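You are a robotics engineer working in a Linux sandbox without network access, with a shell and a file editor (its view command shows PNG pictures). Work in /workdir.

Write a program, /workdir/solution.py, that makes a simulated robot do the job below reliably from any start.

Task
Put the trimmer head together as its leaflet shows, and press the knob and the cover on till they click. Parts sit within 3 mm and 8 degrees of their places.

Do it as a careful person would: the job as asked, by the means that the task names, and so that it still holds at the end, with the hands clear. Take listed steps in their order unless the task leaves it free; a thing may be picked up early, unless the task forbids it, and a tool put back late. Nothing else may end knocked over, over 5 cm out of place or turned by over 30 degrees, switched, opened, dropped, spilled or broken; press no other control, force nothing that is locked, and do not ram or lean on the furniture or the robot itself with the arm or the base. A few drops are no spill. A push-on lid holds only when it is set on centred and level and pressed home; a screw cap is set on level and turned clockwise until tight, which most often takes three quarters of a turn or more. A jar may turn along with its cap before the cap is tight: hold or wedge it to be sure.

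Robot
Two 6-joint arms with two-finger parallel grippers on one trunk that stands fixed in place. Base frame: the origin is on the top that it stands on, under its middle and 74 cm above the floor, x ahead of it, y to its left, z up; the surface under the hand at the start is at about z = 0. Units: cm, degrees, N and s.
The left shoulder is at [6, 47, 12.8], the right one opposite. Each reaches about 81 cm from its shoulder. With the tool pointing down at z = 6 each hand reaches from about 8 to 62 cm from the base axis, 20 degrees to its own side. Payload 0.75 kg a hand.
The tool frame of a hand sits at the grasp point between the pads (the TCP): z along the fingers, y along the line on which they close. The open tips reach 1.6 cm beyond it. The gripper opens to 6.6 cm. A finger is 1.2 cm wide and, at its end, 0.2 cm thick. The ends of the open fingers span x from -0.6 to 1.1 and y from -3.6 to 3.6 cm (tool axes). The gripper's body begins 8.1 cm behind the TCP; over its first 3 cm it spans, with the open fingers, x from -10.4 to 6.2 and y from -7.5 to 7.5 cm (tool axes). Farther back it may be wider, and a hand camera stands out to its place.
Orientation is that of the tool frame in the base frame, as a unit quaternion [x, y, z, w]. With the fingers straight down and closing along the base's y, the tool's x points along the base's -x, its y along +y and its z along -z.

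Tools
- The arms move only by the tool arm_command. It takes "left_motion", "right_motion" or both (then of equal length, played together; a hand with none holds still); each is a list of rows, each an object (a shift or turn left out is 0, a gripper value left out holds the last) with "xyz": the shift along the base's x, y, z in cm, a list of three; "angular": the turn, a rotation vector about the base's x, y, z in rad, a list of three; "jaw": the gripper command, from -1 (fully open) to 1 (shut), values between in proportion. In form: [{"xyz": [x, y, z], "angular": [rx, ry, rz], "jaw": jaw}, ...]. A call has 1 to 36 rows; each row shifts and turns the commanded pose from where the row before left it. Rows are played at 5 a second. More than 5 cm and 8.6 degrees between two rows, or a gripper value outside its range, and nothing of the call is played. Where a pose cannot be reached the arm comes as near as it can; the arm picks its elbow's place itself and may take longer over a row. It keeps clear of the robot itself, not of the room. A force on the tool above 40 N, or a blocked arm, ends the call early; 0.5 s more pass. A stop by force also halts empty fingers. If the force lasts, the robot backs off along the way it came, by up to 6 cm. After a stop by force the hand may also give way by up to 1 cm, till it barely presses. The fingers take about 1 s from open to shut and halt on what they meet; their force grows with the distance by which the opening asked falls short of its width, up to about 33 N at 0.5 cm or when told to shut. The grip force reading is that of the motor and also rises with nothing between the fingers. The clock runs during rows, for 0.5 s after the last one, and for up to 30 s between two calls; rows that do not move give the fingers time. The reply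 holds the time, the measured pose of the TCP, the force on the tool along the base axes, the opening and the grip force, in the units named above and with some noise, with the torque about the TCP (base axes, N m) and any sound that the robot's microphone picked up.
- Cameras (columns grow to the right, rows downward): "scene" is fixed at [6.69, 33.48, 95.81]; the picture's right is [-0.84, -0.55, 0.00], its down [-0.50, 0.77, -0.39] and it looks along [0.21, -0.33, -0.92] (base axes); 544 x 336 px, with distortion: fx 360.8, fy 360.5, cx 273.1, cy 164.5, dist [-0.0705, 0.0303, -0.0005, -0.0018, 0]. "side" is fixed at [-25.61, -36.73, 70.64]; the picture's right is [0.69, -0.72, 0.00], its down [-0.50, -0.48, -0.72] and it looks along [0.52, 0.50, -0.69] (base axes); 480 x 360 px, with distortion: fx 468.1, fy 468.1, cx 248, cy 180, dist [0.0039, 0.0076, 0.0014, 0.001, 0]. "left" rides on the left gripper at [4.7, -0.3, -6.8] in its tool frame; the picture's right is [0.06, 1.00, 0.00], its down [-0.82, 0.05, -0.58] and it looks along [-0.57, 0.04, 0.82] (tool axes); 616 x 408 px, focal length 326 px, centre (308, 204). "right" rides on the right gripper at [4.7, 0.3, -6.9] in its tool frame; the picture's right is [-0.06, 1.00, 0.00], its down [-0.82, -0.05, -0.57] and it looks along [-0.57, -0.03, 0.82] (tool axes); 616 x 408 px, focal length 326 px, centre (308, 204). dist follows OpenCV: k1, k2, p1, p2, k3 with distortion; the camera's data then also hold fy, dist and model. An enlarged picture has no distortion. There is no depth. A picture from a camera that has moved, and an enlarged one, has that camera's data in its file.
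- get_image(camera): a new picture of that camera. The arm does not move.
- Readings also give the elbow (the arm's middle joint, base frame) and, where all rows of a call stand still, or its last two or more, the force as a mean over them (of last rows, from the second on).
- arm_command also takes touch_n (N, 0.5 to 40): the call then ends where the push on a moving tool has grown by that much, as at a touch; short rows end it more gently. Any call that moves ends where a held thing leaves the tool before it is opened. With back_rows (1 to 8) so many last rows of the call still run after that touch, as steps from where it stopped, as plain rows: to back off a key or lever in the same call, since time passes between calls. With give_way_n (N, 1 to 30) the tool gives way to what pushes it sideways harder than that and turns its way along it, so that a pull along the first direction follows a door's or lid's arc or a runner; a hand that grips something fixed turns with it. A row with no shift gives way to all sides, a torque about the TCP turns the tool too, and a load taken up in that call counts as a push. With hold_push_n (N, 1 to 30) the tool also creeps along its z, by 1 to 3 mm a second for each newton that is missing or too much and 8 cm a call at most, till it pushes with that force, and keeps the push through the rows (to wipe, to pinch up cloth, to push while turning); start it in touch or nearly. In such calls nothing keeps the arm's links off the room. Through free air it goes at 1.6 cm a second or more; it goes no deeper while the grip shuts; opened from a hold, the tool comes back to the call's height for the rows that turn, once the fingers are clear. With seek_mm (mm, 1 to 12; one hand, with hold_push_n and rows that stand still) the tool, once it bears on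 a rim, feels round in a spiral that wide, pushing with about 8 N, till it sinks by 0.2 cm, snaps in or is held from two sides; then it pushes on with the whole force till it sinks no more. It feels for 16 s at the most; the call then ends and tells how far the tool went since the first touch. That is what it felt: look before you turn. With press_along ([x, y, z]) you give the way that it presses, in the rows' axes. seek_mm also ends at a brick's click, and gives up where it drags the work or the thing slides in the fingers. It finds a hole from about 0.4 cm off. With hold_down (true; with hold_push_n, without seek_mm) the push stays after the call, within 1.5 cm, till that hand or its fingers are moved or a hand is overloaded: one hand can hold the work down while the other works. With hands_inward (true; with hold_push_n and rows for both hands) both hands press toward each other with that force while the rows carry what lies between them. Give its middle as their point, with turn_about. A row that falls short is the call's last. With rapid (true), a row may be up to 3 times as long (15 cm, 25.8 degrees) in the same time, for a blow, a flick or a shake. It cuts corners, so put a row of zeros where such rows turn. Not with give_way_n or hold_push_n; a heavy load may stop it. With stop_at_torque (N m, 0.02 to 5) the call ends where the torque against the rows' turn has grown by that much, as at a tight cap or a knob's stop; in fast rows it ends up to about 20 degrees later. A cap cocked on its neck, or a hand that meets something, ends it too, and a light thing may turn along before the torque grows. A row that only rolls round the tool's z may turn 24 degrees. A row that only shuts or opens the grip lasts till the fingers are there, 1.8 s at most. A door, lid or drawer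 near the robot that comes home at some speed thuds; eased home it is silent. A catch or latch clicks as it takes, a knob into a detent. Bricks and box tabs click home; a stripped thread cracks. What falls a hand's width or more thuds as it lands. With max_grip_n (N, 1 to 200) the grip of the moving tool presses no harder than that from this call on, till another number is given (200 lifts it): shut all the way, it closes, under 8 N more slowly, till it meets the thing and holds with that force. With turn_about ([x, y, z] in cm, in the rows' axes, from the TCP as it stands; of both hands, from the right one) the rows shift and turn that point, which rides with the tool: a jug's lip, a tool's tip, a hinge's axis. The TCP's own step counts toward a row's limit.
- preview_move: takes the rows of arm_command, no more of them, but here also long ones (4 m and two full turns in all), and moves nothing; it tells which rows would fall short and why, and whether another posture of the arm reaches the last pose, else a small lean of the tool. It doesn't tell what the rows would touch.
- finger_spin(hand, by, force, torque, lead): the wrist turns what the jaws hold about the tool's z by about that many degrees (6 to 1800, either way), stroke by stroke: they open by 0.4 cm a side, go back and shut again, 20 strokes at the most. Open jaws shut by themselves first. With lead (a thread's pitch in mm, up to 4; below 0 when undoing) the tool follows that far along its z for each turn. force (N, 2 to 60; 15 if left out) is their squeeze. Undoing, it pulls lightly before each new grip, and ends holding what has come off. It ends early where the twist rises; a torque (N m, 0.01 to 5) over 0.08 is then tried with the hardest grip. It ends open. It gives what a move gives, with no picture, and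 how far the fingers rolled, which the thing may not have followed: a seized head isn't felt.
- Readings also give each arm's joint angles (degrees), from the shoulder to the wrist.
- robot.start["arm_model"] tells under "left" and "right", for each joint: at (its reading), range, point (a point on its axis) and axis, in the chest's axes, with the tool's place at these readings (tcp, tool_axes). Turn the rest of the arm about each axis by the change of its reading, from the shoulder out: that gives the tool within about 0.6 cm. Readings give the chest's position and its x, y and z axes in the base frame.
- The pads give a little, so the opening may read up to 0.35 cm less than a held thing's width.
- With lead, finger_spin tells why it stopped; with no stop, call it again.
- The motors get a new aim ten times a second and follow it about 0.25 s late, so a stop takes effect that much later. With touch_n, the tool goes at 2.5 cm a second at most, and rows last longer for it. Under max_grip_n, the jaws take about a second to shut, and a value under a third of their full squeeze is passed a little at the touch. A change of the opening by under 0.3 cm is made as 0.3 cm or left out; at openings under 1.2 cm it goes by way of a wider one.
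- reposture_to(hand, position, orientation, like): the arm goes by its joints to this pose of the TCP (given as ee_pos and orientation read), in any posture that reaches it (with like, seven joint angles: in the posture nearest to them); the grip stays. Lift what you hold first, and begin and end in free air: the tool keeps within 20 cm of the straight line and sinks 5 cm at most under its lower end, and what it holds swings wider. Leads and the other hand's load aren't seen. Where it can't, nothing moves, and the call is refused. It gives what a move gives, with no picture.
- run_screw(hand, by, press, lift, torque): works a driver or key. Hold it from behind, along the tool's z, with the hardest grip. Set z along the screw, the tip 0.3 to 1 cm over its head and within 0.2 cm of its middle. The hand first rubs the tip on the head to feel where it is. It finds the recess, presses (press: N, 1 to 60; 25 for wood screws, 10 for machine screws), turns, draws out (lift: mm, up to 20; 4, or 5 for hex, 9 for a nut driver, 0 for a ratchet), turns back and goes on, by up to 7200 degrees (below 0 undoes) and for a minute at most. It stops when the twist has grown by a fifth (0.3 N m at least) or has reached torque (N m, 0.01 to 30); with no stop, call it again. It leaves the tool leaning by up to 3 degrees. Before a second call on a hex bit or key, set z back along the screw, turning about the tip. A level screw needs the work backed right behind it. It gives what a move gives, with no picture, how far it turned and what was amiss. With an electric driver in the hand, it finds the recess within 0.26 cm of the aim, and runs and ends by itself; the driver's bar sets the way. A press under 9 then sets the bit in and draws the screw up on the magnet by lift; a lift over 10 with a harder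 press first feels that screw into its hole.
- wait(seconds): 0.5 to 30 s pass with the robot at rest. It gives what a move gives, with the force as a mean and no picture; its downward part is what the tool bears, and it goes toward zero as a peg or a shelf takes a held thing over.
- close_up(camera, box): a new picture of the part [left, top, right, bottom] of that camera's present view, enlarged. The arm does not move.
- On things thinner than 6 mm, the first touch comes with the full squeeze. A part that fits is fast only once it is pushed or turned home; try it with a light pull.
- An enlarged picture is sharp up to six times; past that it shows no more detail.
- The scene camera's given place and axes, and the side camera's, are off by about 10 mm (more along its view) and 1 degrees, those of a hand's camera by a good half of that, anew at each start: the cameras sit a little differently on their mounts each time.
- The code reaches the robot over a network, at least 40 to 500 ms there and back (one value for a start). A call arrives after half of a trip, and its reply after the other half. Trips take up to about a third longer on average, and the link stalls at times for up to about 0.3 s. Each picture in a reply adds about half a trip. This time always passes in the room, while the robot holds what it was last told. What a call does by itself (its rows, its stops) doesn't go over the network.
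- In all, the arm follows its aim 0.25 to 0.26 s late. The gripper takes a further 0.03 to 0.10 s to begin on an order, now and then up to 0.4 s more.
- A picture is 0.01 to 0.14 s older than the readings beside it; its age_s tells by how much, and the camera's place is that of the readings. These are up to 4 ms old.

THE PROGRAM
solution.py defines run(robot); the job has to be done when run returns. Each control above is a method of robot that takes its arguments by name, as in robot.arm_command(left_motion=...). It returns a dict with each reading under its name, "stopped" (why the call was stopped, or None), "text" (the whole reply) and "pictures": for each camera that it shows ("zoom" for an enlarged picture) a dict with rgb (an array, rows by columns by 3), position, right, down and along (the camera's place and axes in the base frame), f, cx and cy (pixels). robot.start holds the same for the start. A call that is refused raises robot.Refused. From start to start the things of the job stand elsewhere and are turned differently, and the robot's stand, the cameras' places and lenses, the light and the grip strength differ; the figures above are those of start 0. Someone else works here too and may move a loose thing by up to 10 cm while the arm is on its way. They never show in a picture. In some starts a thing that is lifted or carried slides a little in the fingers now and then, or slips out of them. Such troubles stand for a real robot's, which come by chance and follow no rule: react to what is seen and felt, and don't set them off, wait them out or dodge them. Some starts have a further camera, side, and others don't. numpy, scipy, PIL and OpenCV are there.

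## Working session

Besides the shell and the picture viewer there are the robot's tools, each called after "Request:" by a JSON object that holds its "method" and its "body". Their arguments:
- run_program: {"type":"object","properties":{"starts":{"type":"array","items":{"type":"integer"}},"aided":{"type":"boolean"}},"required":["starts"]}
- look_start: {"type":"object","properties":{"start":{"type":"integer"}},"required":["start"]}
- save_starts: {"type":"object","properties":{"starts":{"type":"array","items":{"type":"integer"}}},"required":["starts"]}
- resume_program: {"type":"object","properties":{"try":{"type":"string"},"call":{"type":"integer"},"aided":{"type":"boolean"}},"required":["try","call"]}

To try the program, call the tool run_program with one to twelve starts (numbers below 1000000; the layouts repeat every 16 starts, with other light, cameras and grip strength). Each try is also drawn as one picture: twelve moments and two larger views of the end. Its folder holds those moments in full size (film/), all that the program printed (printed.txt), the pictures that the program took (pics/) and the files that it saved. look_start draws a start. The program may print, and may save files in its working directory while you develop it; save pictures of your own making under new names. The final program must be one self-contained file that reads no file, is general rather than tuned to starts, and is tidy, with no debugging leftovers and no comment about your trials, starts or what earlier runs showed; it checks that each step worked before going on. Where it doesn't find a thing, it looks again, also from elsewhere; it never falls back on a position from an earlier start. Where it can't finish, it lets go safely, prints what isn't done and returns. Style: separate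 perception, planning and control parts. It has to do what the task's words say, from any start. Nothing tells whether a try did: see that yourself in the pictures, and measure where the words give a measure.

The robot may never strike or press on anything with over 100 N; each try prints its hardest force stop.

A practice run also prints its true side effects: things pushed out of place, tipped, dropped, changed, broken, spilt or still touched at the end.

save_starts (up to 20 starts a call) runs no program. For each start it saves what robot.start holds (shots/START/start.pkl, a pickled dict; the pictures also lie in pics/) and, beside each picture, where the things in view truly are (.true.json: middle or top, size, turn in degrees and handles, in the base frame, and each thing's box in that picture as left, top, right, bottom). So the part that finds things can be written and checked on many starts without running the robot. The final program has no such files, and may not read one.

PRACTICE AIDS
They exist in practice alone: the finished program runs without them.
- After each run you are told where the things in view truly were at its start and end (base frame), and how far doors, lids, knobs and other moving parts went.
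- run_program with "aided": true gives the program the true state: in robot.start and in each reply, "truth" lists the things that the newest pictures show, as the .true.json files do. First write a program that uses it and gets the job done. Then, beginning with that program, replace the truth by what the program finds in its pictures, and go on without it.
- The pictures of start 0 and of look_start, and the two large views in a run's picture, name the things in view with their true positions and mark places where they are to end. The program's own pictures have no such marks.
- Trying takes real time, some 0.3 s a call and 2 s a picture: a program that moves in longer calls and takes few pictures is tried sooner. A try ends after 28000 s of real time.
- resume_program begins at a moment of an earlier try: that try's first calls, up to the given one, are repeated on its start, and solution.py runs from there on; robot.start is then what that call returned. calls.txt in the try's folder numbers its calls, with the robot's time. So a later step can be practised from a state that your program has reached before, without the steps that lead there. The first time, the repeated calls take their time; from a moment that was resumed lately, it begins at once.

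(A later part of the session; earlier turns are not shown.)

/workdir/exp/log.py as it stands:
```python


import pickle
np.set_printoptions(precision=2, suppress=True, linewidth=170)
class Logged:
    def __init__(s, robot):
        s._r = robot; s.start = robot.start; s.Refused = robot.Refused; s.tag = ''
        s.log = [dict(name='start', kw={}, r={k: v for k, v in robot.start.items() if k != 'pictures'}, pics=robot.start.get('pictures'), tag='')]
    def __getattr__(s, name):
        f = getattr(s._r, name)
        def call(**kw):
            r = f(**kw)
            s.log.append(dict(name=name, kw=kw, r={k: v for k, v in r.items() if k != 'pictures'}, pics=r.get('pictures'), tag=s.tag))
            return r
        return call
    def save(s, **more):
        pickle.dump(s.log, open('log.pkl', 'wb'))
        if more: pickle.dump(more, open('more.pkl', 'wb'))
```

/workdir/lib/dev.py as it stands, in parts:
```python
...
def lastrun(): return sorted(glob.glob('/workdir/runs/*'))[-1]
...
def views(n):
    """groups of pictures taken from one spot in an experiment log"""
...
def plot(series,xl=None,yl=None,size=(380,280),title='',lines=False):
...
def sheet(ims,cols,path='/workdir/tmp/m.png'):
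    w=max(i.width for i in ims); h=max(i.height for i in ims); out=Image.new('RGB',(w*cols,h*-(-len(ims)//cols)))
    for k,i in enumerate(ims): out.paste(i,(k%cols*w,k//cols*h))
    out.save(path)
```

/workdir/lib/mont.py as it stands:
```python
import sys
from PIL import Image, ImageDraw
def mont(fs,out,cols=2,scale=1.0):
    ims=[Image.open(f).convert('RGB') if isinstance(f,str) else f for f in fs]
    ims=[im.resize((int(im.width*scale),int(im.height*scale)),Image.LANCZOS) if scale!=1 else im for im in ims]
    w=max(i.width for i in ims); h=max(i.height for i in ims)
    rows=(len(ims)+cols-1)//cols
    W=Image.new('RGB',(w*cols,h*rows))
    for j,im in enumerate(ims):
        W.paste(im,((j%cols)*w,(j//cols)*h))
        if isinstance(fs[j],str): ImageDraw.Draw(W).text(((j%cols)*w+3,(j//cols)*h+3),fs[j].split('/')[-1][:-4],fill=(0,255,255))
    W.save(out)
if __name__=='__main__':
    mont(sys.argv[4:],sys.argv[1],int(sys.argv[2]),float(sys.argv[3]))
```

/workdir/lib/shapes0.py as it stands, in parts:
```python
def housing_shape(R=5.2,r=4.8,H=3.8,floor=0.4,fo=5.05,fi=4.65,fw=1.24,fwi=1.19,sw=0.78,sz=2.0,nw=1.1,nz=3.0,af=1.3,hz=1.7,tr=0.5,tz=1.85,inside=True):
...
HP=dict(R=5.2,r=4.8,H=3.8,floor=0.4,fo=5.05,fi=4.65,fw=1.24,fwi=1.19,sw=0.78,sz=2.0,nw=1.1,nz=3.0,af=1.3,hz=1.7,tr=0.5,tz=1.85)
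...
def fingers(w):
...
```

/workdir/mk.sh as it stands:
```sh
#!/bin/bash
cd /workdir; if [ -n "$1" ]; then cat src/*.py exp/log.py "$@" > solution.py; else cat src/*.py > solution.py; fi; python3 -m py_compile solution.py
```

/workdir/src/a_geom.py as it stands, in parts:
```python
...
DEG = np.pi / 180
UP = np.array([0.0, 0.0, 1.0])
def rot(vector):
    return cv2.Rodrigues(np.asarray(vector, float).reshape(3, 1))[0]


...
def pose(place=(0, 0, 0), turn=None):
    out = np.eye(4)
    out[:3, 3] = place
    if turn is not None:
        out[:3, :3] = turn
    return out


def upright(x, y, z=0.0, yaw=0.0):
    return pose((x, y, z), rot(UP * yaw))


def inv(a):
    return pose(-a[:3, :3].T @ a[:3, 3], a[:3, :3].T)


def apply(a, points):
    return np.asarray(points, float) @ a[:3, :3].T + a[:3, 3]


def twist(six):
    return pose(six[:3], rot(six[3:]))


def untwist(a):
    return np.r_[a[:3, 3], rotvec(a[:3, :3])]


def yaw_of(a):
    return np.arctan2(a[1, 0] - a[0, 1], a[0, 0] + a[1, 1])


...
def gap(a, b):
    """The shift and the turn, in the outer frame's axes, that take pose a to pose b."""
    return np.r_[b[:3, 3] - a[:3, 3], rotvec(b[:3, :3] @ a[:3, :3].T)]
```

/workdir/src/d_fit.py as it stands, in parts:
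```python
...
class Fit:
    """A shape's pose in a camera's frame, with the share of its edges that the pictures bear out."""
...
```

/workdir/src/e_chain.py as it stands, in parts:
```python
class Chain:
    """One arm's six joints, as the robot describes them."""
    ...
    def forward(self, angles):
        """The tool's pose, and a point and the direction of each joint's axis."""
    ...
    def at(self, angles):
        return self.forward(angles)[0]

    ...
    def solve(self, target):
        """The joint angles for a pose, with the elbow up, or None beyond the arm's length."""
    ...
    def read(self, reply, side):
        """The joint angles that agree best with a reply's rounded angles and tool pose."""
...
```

View /workdir/tmp/m.png

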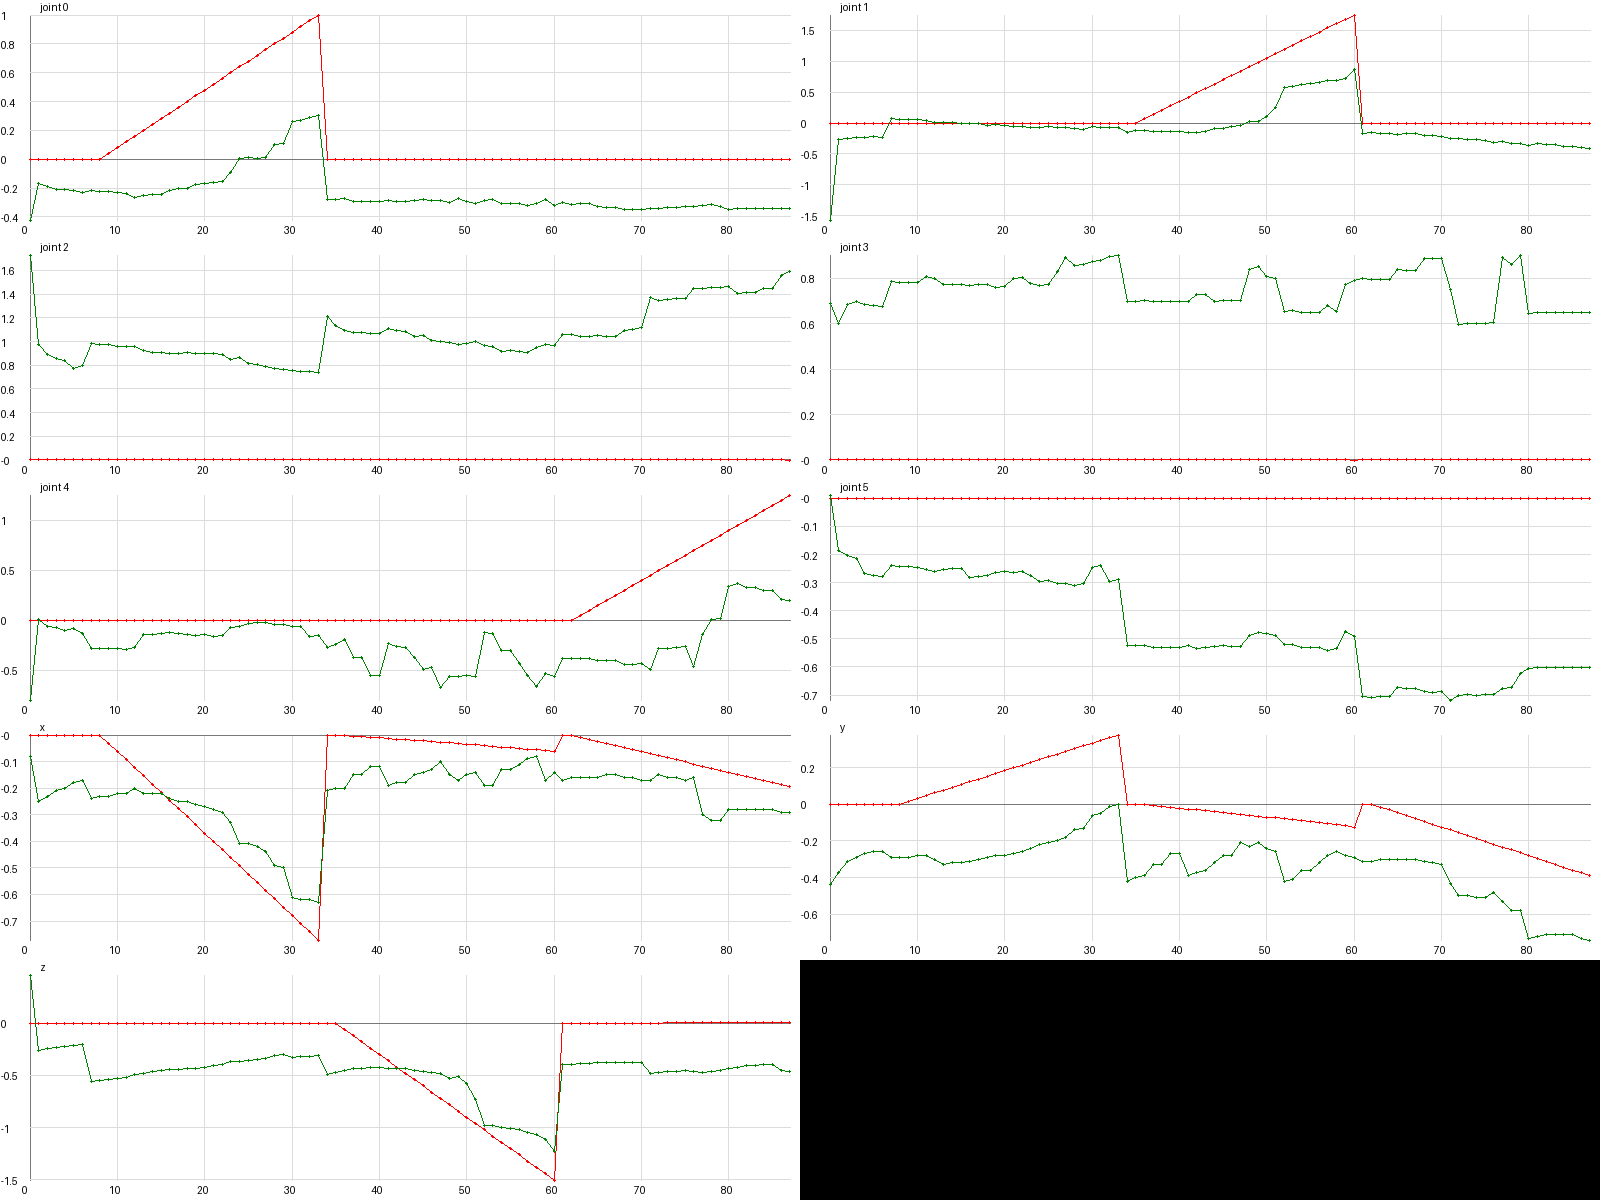

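```bash
cd /workdir && cat > exp/pulse.py <<'EOF'
def run(robot):
    robot=Logged(robot); side='right'; C=Chain(robot.start,side); S=dict(aim=C.read(robot.start,side))
    def play(qs):
        rows=[]
        for q in qs:
            g=gap(C.at(S['aim']),C.at(q)); S['aim']=q; rows.append(dict(xyz=g[:3].tolist(),angular=g[3:].tolist()))
        r=robot.arm_command(**{side+'_motion':rows}); S['q']=C.read(r,side); out.append((S['aim'],S['q'])); return S['q']
    band=np.radians([.33,.85,-.28,.2,.22,.15]); rng=np.random.default_rng(0); out=[]; E=np.eye(6)*DEG
    goal=C.solve(pose((32,-4,12),rot(UP*1.0)@np.diag([-1.,1,-1]))); a=S['aim']
    play([a+(goal-a)*k/20 for k in range(1,21)])
    def centre():
        play([goal+band*a*s for a in np.linspace(2.2,0.5,8) for s in(1,1,-1,-1)]+[goal]); return play([goal]*2)
    for roll in(1.5,4):
        for j,st in((4,.06),(3,.06),(1,.12),(2,.08)):
            centre()
            for k in list(range(12))+list(range(12,-12,-1))[:18]:
                q=goal+E[j]*st*k; play([q+E[5]*roll,q])
    robot.save(out=out)
EOF
./mk.sh exp/pulse.py; cat > tmp/p1.py <<'EOF'
exec(open('/workdir/lib/dev.py').read())
out=pickle.load(open(lastrun()+'/more.pkl','rb'))['out']; A=np.array([o[0] for o in out]); Q=np.array([o[1] for o in out]); n=np.arange(len(A))
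sheet([plot([(n,(A[:,j]-A[0,j])/DEG),(n,(Q[:,j]-A[0,j])/DEG)],title=f'joint {j}',size=(1500,200),lines=True) for j in range(6)],1)
EOF
```

```text
(no output)
```

Request:
{"method": "run_program", "body": {"starts": [7], "aided": true}}

```text
start 7: the program ran to its end; ended at 347 s after 257 calls; force stops 0; side effects: none; picture: runs/012_start7/film.png
truly, at the start (base frame, cm): trimmer head housing middle [36.6, 23.9, 1.9], turned -48.0 degrees; line eyelet middle [16.7, 9.5, 0.9], turned 106.0 degrees; line eyelet middle [22.5, 22.8, 0.9], turned 59.0 degrees; drive hub middle [44.1, 5.7, 1.1], turned -92.0 degrees; bump spring middle [33.9, 11.1, 1.3], turned 137.0 degrees; wound spool middle [22.0, 39.9, 2.2], turned -73.0 degrees; bump knob middle [32.4, 2.3, 1.4], turned 74.0 degrees; spool cover middle [28.9, -22.4, 1.4], turned -78.0 degrees; trimmer head leaflet middle [59.2, -7.7, 13.3], turned -83.0 degrees
truly, at the end (base frame, cm): trimmer head housing middle [36.6, 23.9, 1.9], turned -48.0 degrees; line eyelet middle [16.7, 9.5, 0.9], turned 106.0 degrees; line eyelet middle [22.5, 22.8, 0.9], turned 59.0 degrees; drive hub middle [44.1, 5.7, 1.1], turned -92.0 degrees; bump spring middle [33.9, 11.1, 1.3], turned 137.0 degrees; wound spool middle [22.0, 39.9, 2.2], turned -73.0 degrees; bump knob middle [32.4, 2.3, 1.4], turned 74.0 degrees; spool cover middle [28.9, -22.4, 1.4], turned -78.0 degrees; trimmer head leaflet middle [59.2, -7.7, 13.3], turned -83.0 degrees
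```

```bash
cd /workdir && python3 tmp/p1.py
```

```text
(no output)
```

View /workdir/tmp/m.png

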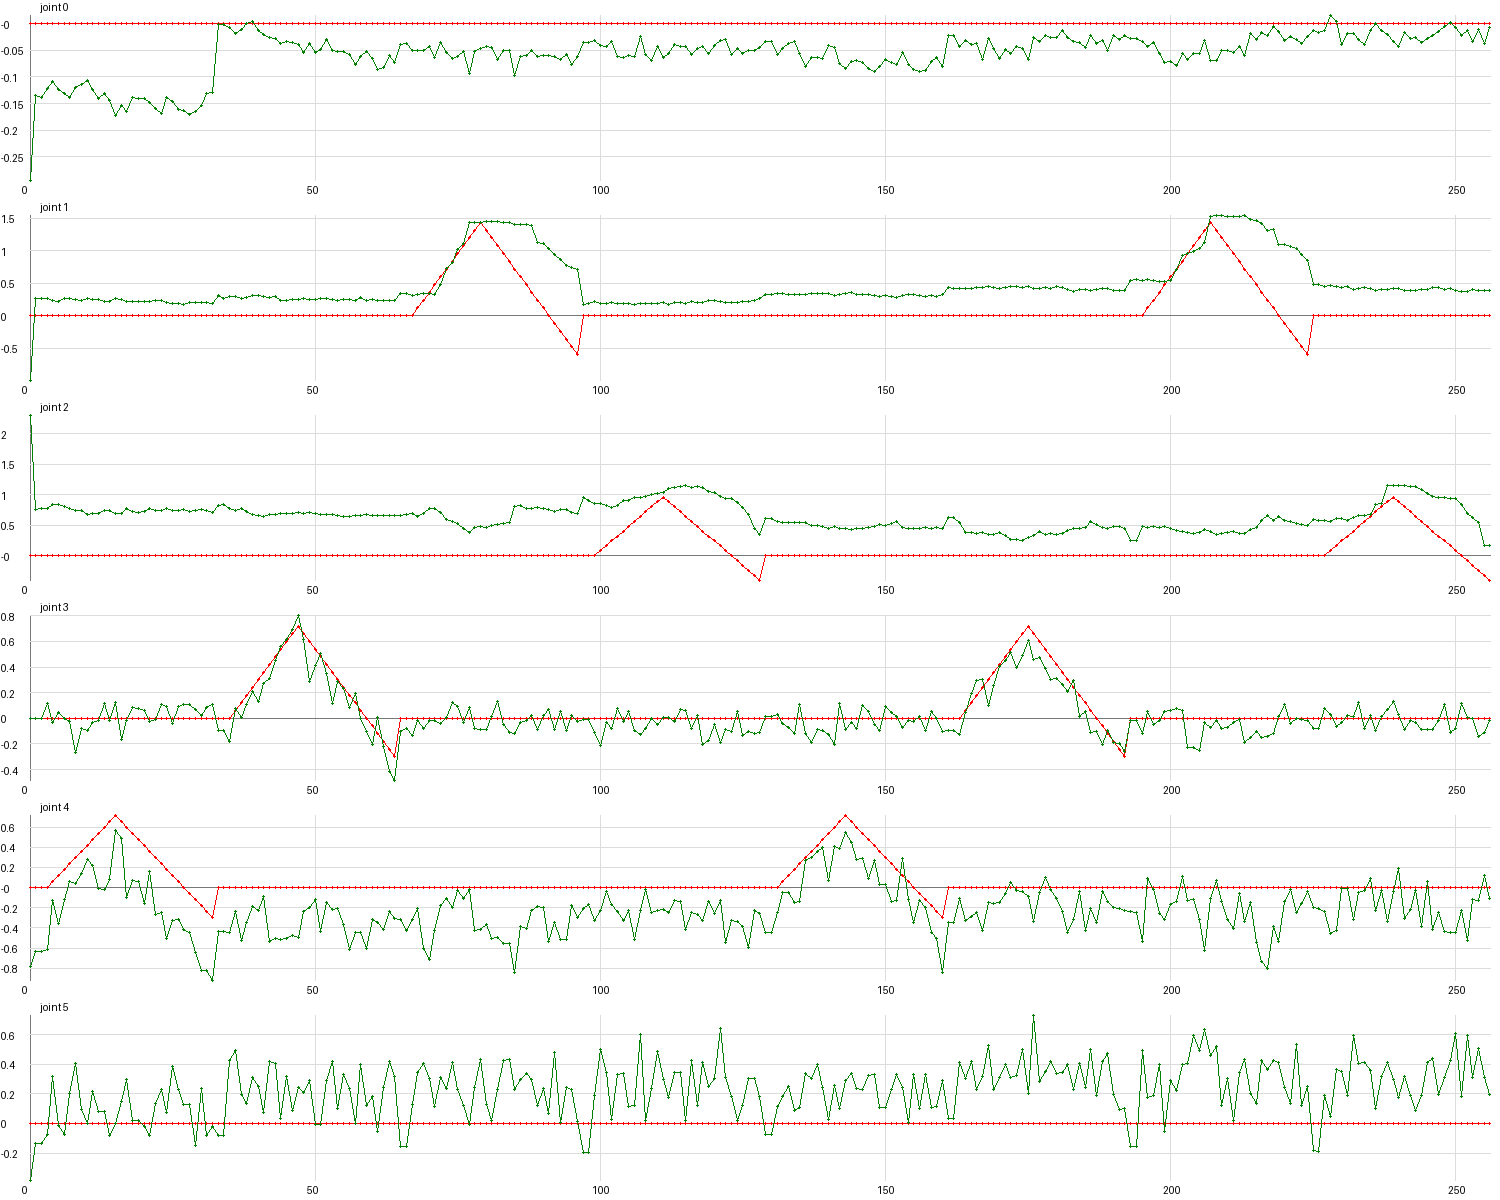

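```bash
cd /workdir && cat >> src/a_geom.py <<'EOF'


def adjoint(a):
    """Carries a twist from a pose's own frame to the outer one."""
    out = np.zeros((6, 6))
    out[:3, :3] = out[3:, 3:] = a[:3, :3]
    out[:3, 3:] = np.cross(a[:3, 3], a[:3, :3].T).T
    return out
EOF
cat > src/f_survey.py <<'EOF'


class Stay:
    """A part for as long as it rests in one place."""

    def __init__(self, place, flat=True):
        self.place, self.flat = place, flat

    def prior(self):
        """The pose that it is expected in, and how closely."""
        level = upright(*self.place[:2, 3], 0, yaw_of(self.place))
        return level, np.array([3, 3, 0.01, 0.001, 0.001, 1] if self.flat else [3, 3, 1, 0.2, 0.2, 1])


class Calibration:
    """How one arm and its camera differ from what the readings tell."""

    SPREAD = np.r_[np.radians([1.5, 0.7, 0.7, 3, 3, 3]), [0.25] * 3, [0.4 * DEG] * 3, [0.5] * 3, [0.5 * DEG] * 3]

    def __init__(self, chain, mount):
        self.chain, self.given_mount = chain, mount
        self.set(np.zeros(18))

    def set(self, values):
        self.values, self.zeros = values, values[:6]
        foot = pose(self.chain.shoulder)
        self.stand = foot @ twist(values[6:12]) @ inv(foot)
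        self.mount = self.given_mount @ twist(values[12:])

    def tool(self, angles):
        return self.stand @ self.chain.at(angles + self.zeros)

    def angles(self, tool):
        """The readings at which the tool truly has a pose, or None."""
        angles = self.chain.solve(inv(self.stand) @ tool)
        return None if angles is None else angles - self.zeros

    def eye(self, angles):
        """The camera's pose, and its twist in the base frame for each calibration value."""
        tool, points, axes = self.chain.forward(angles + self.zeros)
        eye = self.stand @ tool @ self.mount
        joints = adjoint(self.stand) @ np.vstack([np.cross(points, axes).T, axes.T])
        return eye, np.hstack([joints, adjoint(pose(self.chain.shoulder)), adjoint(eye)])


class Survey:
    """Adjusts the arms' calibrations and the parts' poses to all that the hand cameras have seen."""

    FLOOR = np.diag(np.r_[[0.03] * 3, [0.003] * 3] ** 2)

    def __init__(self, calibrations):
        self.calibrations, self.sightings = calibrations, []

    def add(self, calibration, angles, fit, stay=None):
        """Takes in a sighting of a resting part or, with no stay, of the hand's own fingers."""
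        weight = np.linalg.inv(np.linalg.inv(fit.information) + self.FLOOR * (1 if stay else 3))
        self.sightings.append((calibration, angles, fit.place, weight, stay))
        self.adjust()

    def adjust(self, rounds=3):
        stays = list(dict.fromkeys(s[4] for s in self.sightings if s[4]))
        first = 18 * len(self.calibrations)
        slots = {c: np.arange(18) + 18 * k for k, c in enumerate(self.calibrations)}
        slots.update({s: np.arange(6) + first + 6 * k for k, s in enumerate(stays)})
        for _ in range(rounds):
            priors = [(-c.values, c.SPREAD) for c in self.calibrations]
            priors += [(untwist(inv(s.place) @ s.prior()[0]), s.prior()[1]) for s in stays]
            misses, spreads = map(np.concatenate, zip(*priors))
            stiffness, pull = np.diag(spreads ** -2.0), misses * spreads ** -2.0
            for calibration, angles, seen, weight, stay in self.sightings:
                if stay:
                    eye, motion = calibration.eye(angles)
                    miss = untwist(inv(stay.place) @ eye @ seen)
                    jacobian = np.hstack([-adjoint(inv(stay.place)) @ motion, np.eye(6)])
                    index = np.r_[slots[calibration], slots[stay]]
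                else:
                    miss = untwist(calibration.mount @ seen)
                    jacobian, index = -adjoint(calibration.mount), slots[calibration][12:]
                weighted = jacobian.T @ weight / (1 + miss @ weight @ miss / 40)
                stiffness[np.ix_(index, index)] += weighted @ jacobian
                pull[index] += weighted @ miss
            step = np.linalg.solve(stiffness, pull)
            for calibration in self.calibrations:
                calibration.set(calibration.values + step[slots[calibration]])
            for stay in stays:
                stay.place = stay.place @ twist(step[slots[stay]])
EOF
cat > tmp/k3.py <<'EOF'
exec(open('/workdir/lib/dev.py').read()); exec(open('/workdir/lib/shapes0.py').read())
import time
S=housing_shape(**HP); out={}
for run in ['010_start0','010_start8','010_start14']:
    V=views(run); cal={}; st0=V[0]['start']
    for side in('right','left'):
        F=[v for v in V if v['cam']==side and v['tag']=='F']; C=Chain(st0,side)
        cal[side]=Calibration(C,inv(C.at(C.read(F[1]['st'],side)))@F[1]['pics'][0].told)
    sv=Survey(list(cal.values()))
    t=[t for t in st0['truth'] if 'housing' in t['name']][0]; W=upright(*t['centre'][:2],0,t['yaw']*DEG); stay=Stay(W)
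    data=pickle.load(open('tmp/k1.pkl','rb'))
    for side in('right','left'):
        c=cal[side]; d=data[run,side]
        sv.add(c,None,Fit(inv(d['M']),1,1,np.diag(1/np.r_[[.1]*3,[.01]*3]**2)))
        for k,r in enumerate(d['rec']):
            if r['share']<0.7: continue
            q=c.chain.read(r['st'],side); e=gap(stay.place,c.eye(q)[0]@r['place'])
            if k<8: print('  ',k,'innov',e[:3],e[3:]/DEG)
            t0=time.time(); sv.add(c,q,Fit(r['place'],1,1,r['info']),stay)
        print(run,side,c.zeros/DEG,'stand',c.values[6:9],c.values[9:12]/DEG,'M vs fingers (tool axes)',untwist(c.mount@inv(d['M']))[:3],untwist(c.mount@inv(d['M']))[3:]/DEG,'W',gap(W,stay.place)[:2],time.time()-t0)
    out[run]={s:(c.given_mount,c.values) for s,c in cal.items()}
pickle.dump(out,open('tmp/k3.pkl','wb'))
EOF
python3 tmp/k3.py
```

```text
   0 innov [ 0.174 -0.309 -0.247] [-0.523  0.474 -1.49 ]
   1 innov [-0.261  0.141  0.036] [-0.181  0.067 -0.024]
   2 innov [ 0.027 -0.01  -0.013] [0.147 0.157 0.169]
   3 innov [0.072 0.018 0.031] [0.256 0.078 0.016]
   4 innov [ 0.004 -0.004  0.002] [ 0.016  0.005 -0.042]
   5 innov [ 0.012  0.008 -0.022] [ 0.133 -0.075 -0.079]
   6 innov [ 0.021  0.009 -0.005] [ 0.081 -0.062  0.059]
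   7 innov [0.041 0.015 0.027] [-0.089 -0.136 -0.059]
010_start0 right [-0.    -0.075 -0.063 -0.144 -0.707 -1.859] stand [-0.    -0.     0.046] [-0.073  0.096 -0.   ] M vs fingers (tool axes) [ 0.172  0.006 -0.11 ] [-0.101 -0.094  0.187] W [ 0.299 -0.012] 0.024930477142333984
   0 innov [-0.031 -1.027 -0.251] [-1.323 -1.556 -1.423]
   1 innov [-0.028  0.09  -0.03 ] [ 0.185 -0.085 -0.053]
   2 innov [-0.022 -0.038  0.019] [ 0.082 -0.59   0.058]
   3 innov [-0.047  0.005  0.004] [ 0.068 -0.175  0.072]
   4 innov [-0.005 -0.035 -0.019] [-0.195  0.079 -0.181]
   5 innov [-0.031 -0.02  -0.021] [-0.268  0.132 -0.192]
   6 innov [0.001 0.021 0.045] [ 0.152 -0.014  0.125]
   7 innov [-0.02  -0.039  0.025] [ 0.092 -0.031  0.029]
010_start0 left [-0.508  0.137 -0.677  0.592  2.455  1.399] stand [0.017 0.072 0.081] [-0.092  0.272  0.036] M vs fingers (tool axes) [ 0.148 -0.008 -0.08 ] [ 0.155  0.081 -0.058] W [-0.15  0.17] 0.049427032470703125
   0 innov [-0.291 -0.219  0.011] [-0.419  1.443  3.411]
   1 innov [-0.073 -0.287 -0.065] [-0.238 -0.652 -0.01 ]
   2 innov [0.039 0.029 0.019] [0.461 0.444 0.1  ]
   3 innov [-0.033 -0.002  0.031] [0.022 0.047 0.113]
   4 innov [-0.002 -0.044 -0.009] [-0.145 -0.002  0.006]
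   5 innov [-0.025  0.048  0.009] [0.222 0.128 0.142]
   6 innov [ 0.012  0.001 -0.009] [0.205 0.072 0.021]
   7 innov [ 0.004 -0.022 -0.01 ] [-0.274  0.007 -0.067]
010_start8 right [-0.     0.263 -0.012 -0.341 -1.003  3.517] stand [ 0.    -0.     0.085] [-0.17  -0.271 -0.   ] M vs fingers (tool axes) [ 0.159 -0.001 -0.074] [-0.122 -0.07   0.206] W [ 0.407 -0.048] 0.027733564376831055
   0 innov [ 1.207  0.041 -0.212] [ 2.117 -5.57  -1.587]
   1 innov [-0.088 -0.035 -0.041] [ 0.12   0.203 -0.253]
   2 innov [-0.248  0.018  0.011] [ 0.245 -0.045  0.124]
   3 innov [-0.024  0.016  0.022] [ 0.123 -0.101  0.134]
   4 innov [ 0.002 -0.014 -0.004] [0.078 0.199 0.015]
   5 innov [-0.029  0.044 -0.016] [-0.104  0.367 -0.125]
   6 innov [-0.    -0.009  0.016] [ 0.071 -0.015  0.136]
   7 innov [0.002 0.043 0.022] [-0.019  0.009 -0.024]
010_start8 left [-2.237 -0.274  0.151  5.852  0.702 -0.057] stand [ 0.043  0.127 -0.041] [-0.025 -0.125  0.159] M vs fingers (tool axes) [ 0.154  0.004 -0.06 ] [ 0.151  0.002 -0.089] W [ 0.09 -0.03] 0.05214691162109375
   0 innov [-0.442 -0.568 -0.124] [0.027 2.843 0.962]
   1 innov [-0.296 -0.067  0.056] [ 0.112 -0.004  0.141]
   2 innov [ 0.03  -0.021  0.012] [-0.098  0.187 -0.076]
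   3 innov [-0.017  0.003  0.039] [0.161 0.047 0.021]
   4 innov [-0.042  0.012  0.003] [-0.134  0.117  0.097]
   5 innov [-0.002  0.018 -0.018] [0.066 0.002 0.026]
   6 innov [-0.013  0.021 -0.029] [-0.044  0.078 -0.005]
   7 innov [ 0.055 -0.023 -0.002] [-0.405 -0.154 -0.049]
010_start14 right [ 0.     0.042 -0.095 -2.364 -1.722  1.532] stand [-0.    -0.     0.057] [-0.241  0.07   0.   ] M vs fingers (tool axes) [ 0.173  0.007 -0.108] [-0.048 -0.028  0.026] W [ 1.231 -0.573] 0.041985273361206055
   0 innov [-0.633  1.085 -0.474] [ 1.816 -1.554 -2.64 ]
   1 innov [ 0.139  0.256 -0.053] [0.199 0.106 0.079]
   2 innov [ 0.026 -0.04  -0.023] [-0.17  -0.108 -0.109]
   3 innov [-0.024 -0.036  0.014] [-0.016  0.098  0.12 ]
   4 innov [-0.017 -0.037  0.019] [-0.032 -0.247 -0.014]
   5 innov [-0.017  0.033  0.032] [ 0.194 -0.141  0.034]
   6 innov [-0.003  0.029 -0.014] [0.088 0.068 0.004]
   7 innov [-0.006 -0.008 -0.001] [-0.019  0.014 -0.003]
010_start14 left [-0.581 -0.091 -0.699  1.609 -0.328  2.672] stand [ 0.021 -0.038 -0.009] [-0.118  0.483  0.041] M vs fingers (tool axes) [ 0.151  0.002 -0.073] [ 0.018  0.006 -0.169] W [ 0.643 -0.186] 0.04922676086425781
```

```bash
cd /workdir && cat > tmp/k4.py <<'EOF'
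exec(open('/workdir/lib/dev.py').read()); exec(open('/workdir/lib/shapes0.py').read())
K=pickle.load(open('tmp/k3.pkl','rb')); data=pickle.load(open('tmp/k1.pkl','rb')); items={'C':[],'S':[]}
for run in K:
    V=views(run); st0=V[0]['start']
    for side in('right','left'):
        c=Calibration(Chain(st0,side),K[run][side][0]); c.set(K[run][side][1]); scr=apply(inv(data[run,side]['M']),fingers(6.6).faces)
        for v in V:
            if v['cam']==side and v['tag'] in 'CS':
                t=[t for t in st0['truth'] if t['name']=={'C':'spool cover','S':'wound spool'}[v['tag']]][0]
                W=upright(*t['centre'][:2],0,(t['yaw']+90)*DEG)
                items[v['tag']].append(dict(pics=v['pics'],eye=c.eye(c.chain.read(v['st'],side))[0],W=W,screens=scr,run=run,side=side,tilt=t['tilt']))
pickle.dump(items,open('tmp/k4.pkl','wb'))
print({k:[(i['run'][4:],i['side'][0],i['tilt']) for i in v][::4] for k,v in items.items()})
ims=[Image.fromarray(i['pics'][0].rgb) for i in items['C'][1::2][:6]+items['S'][1::2][:6]]
sheet(ims,3)
EOF
python3 tmp/k4.py
```

```text
{'C': [('start0', 'r', 0), ('start0', 'r', 0), ('start8', 'r', 0), ('start8', 'r', 0), ('start14', 'r', 2), ('start14', 'r', 2)], 'S': [('start0', 'l', 0), ('start0', 'l', 0), ('start8', 'l', 0), ('start8', 'l', 0), ('start14', 'l', 0), ('start14', 'l', 0)]}
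```

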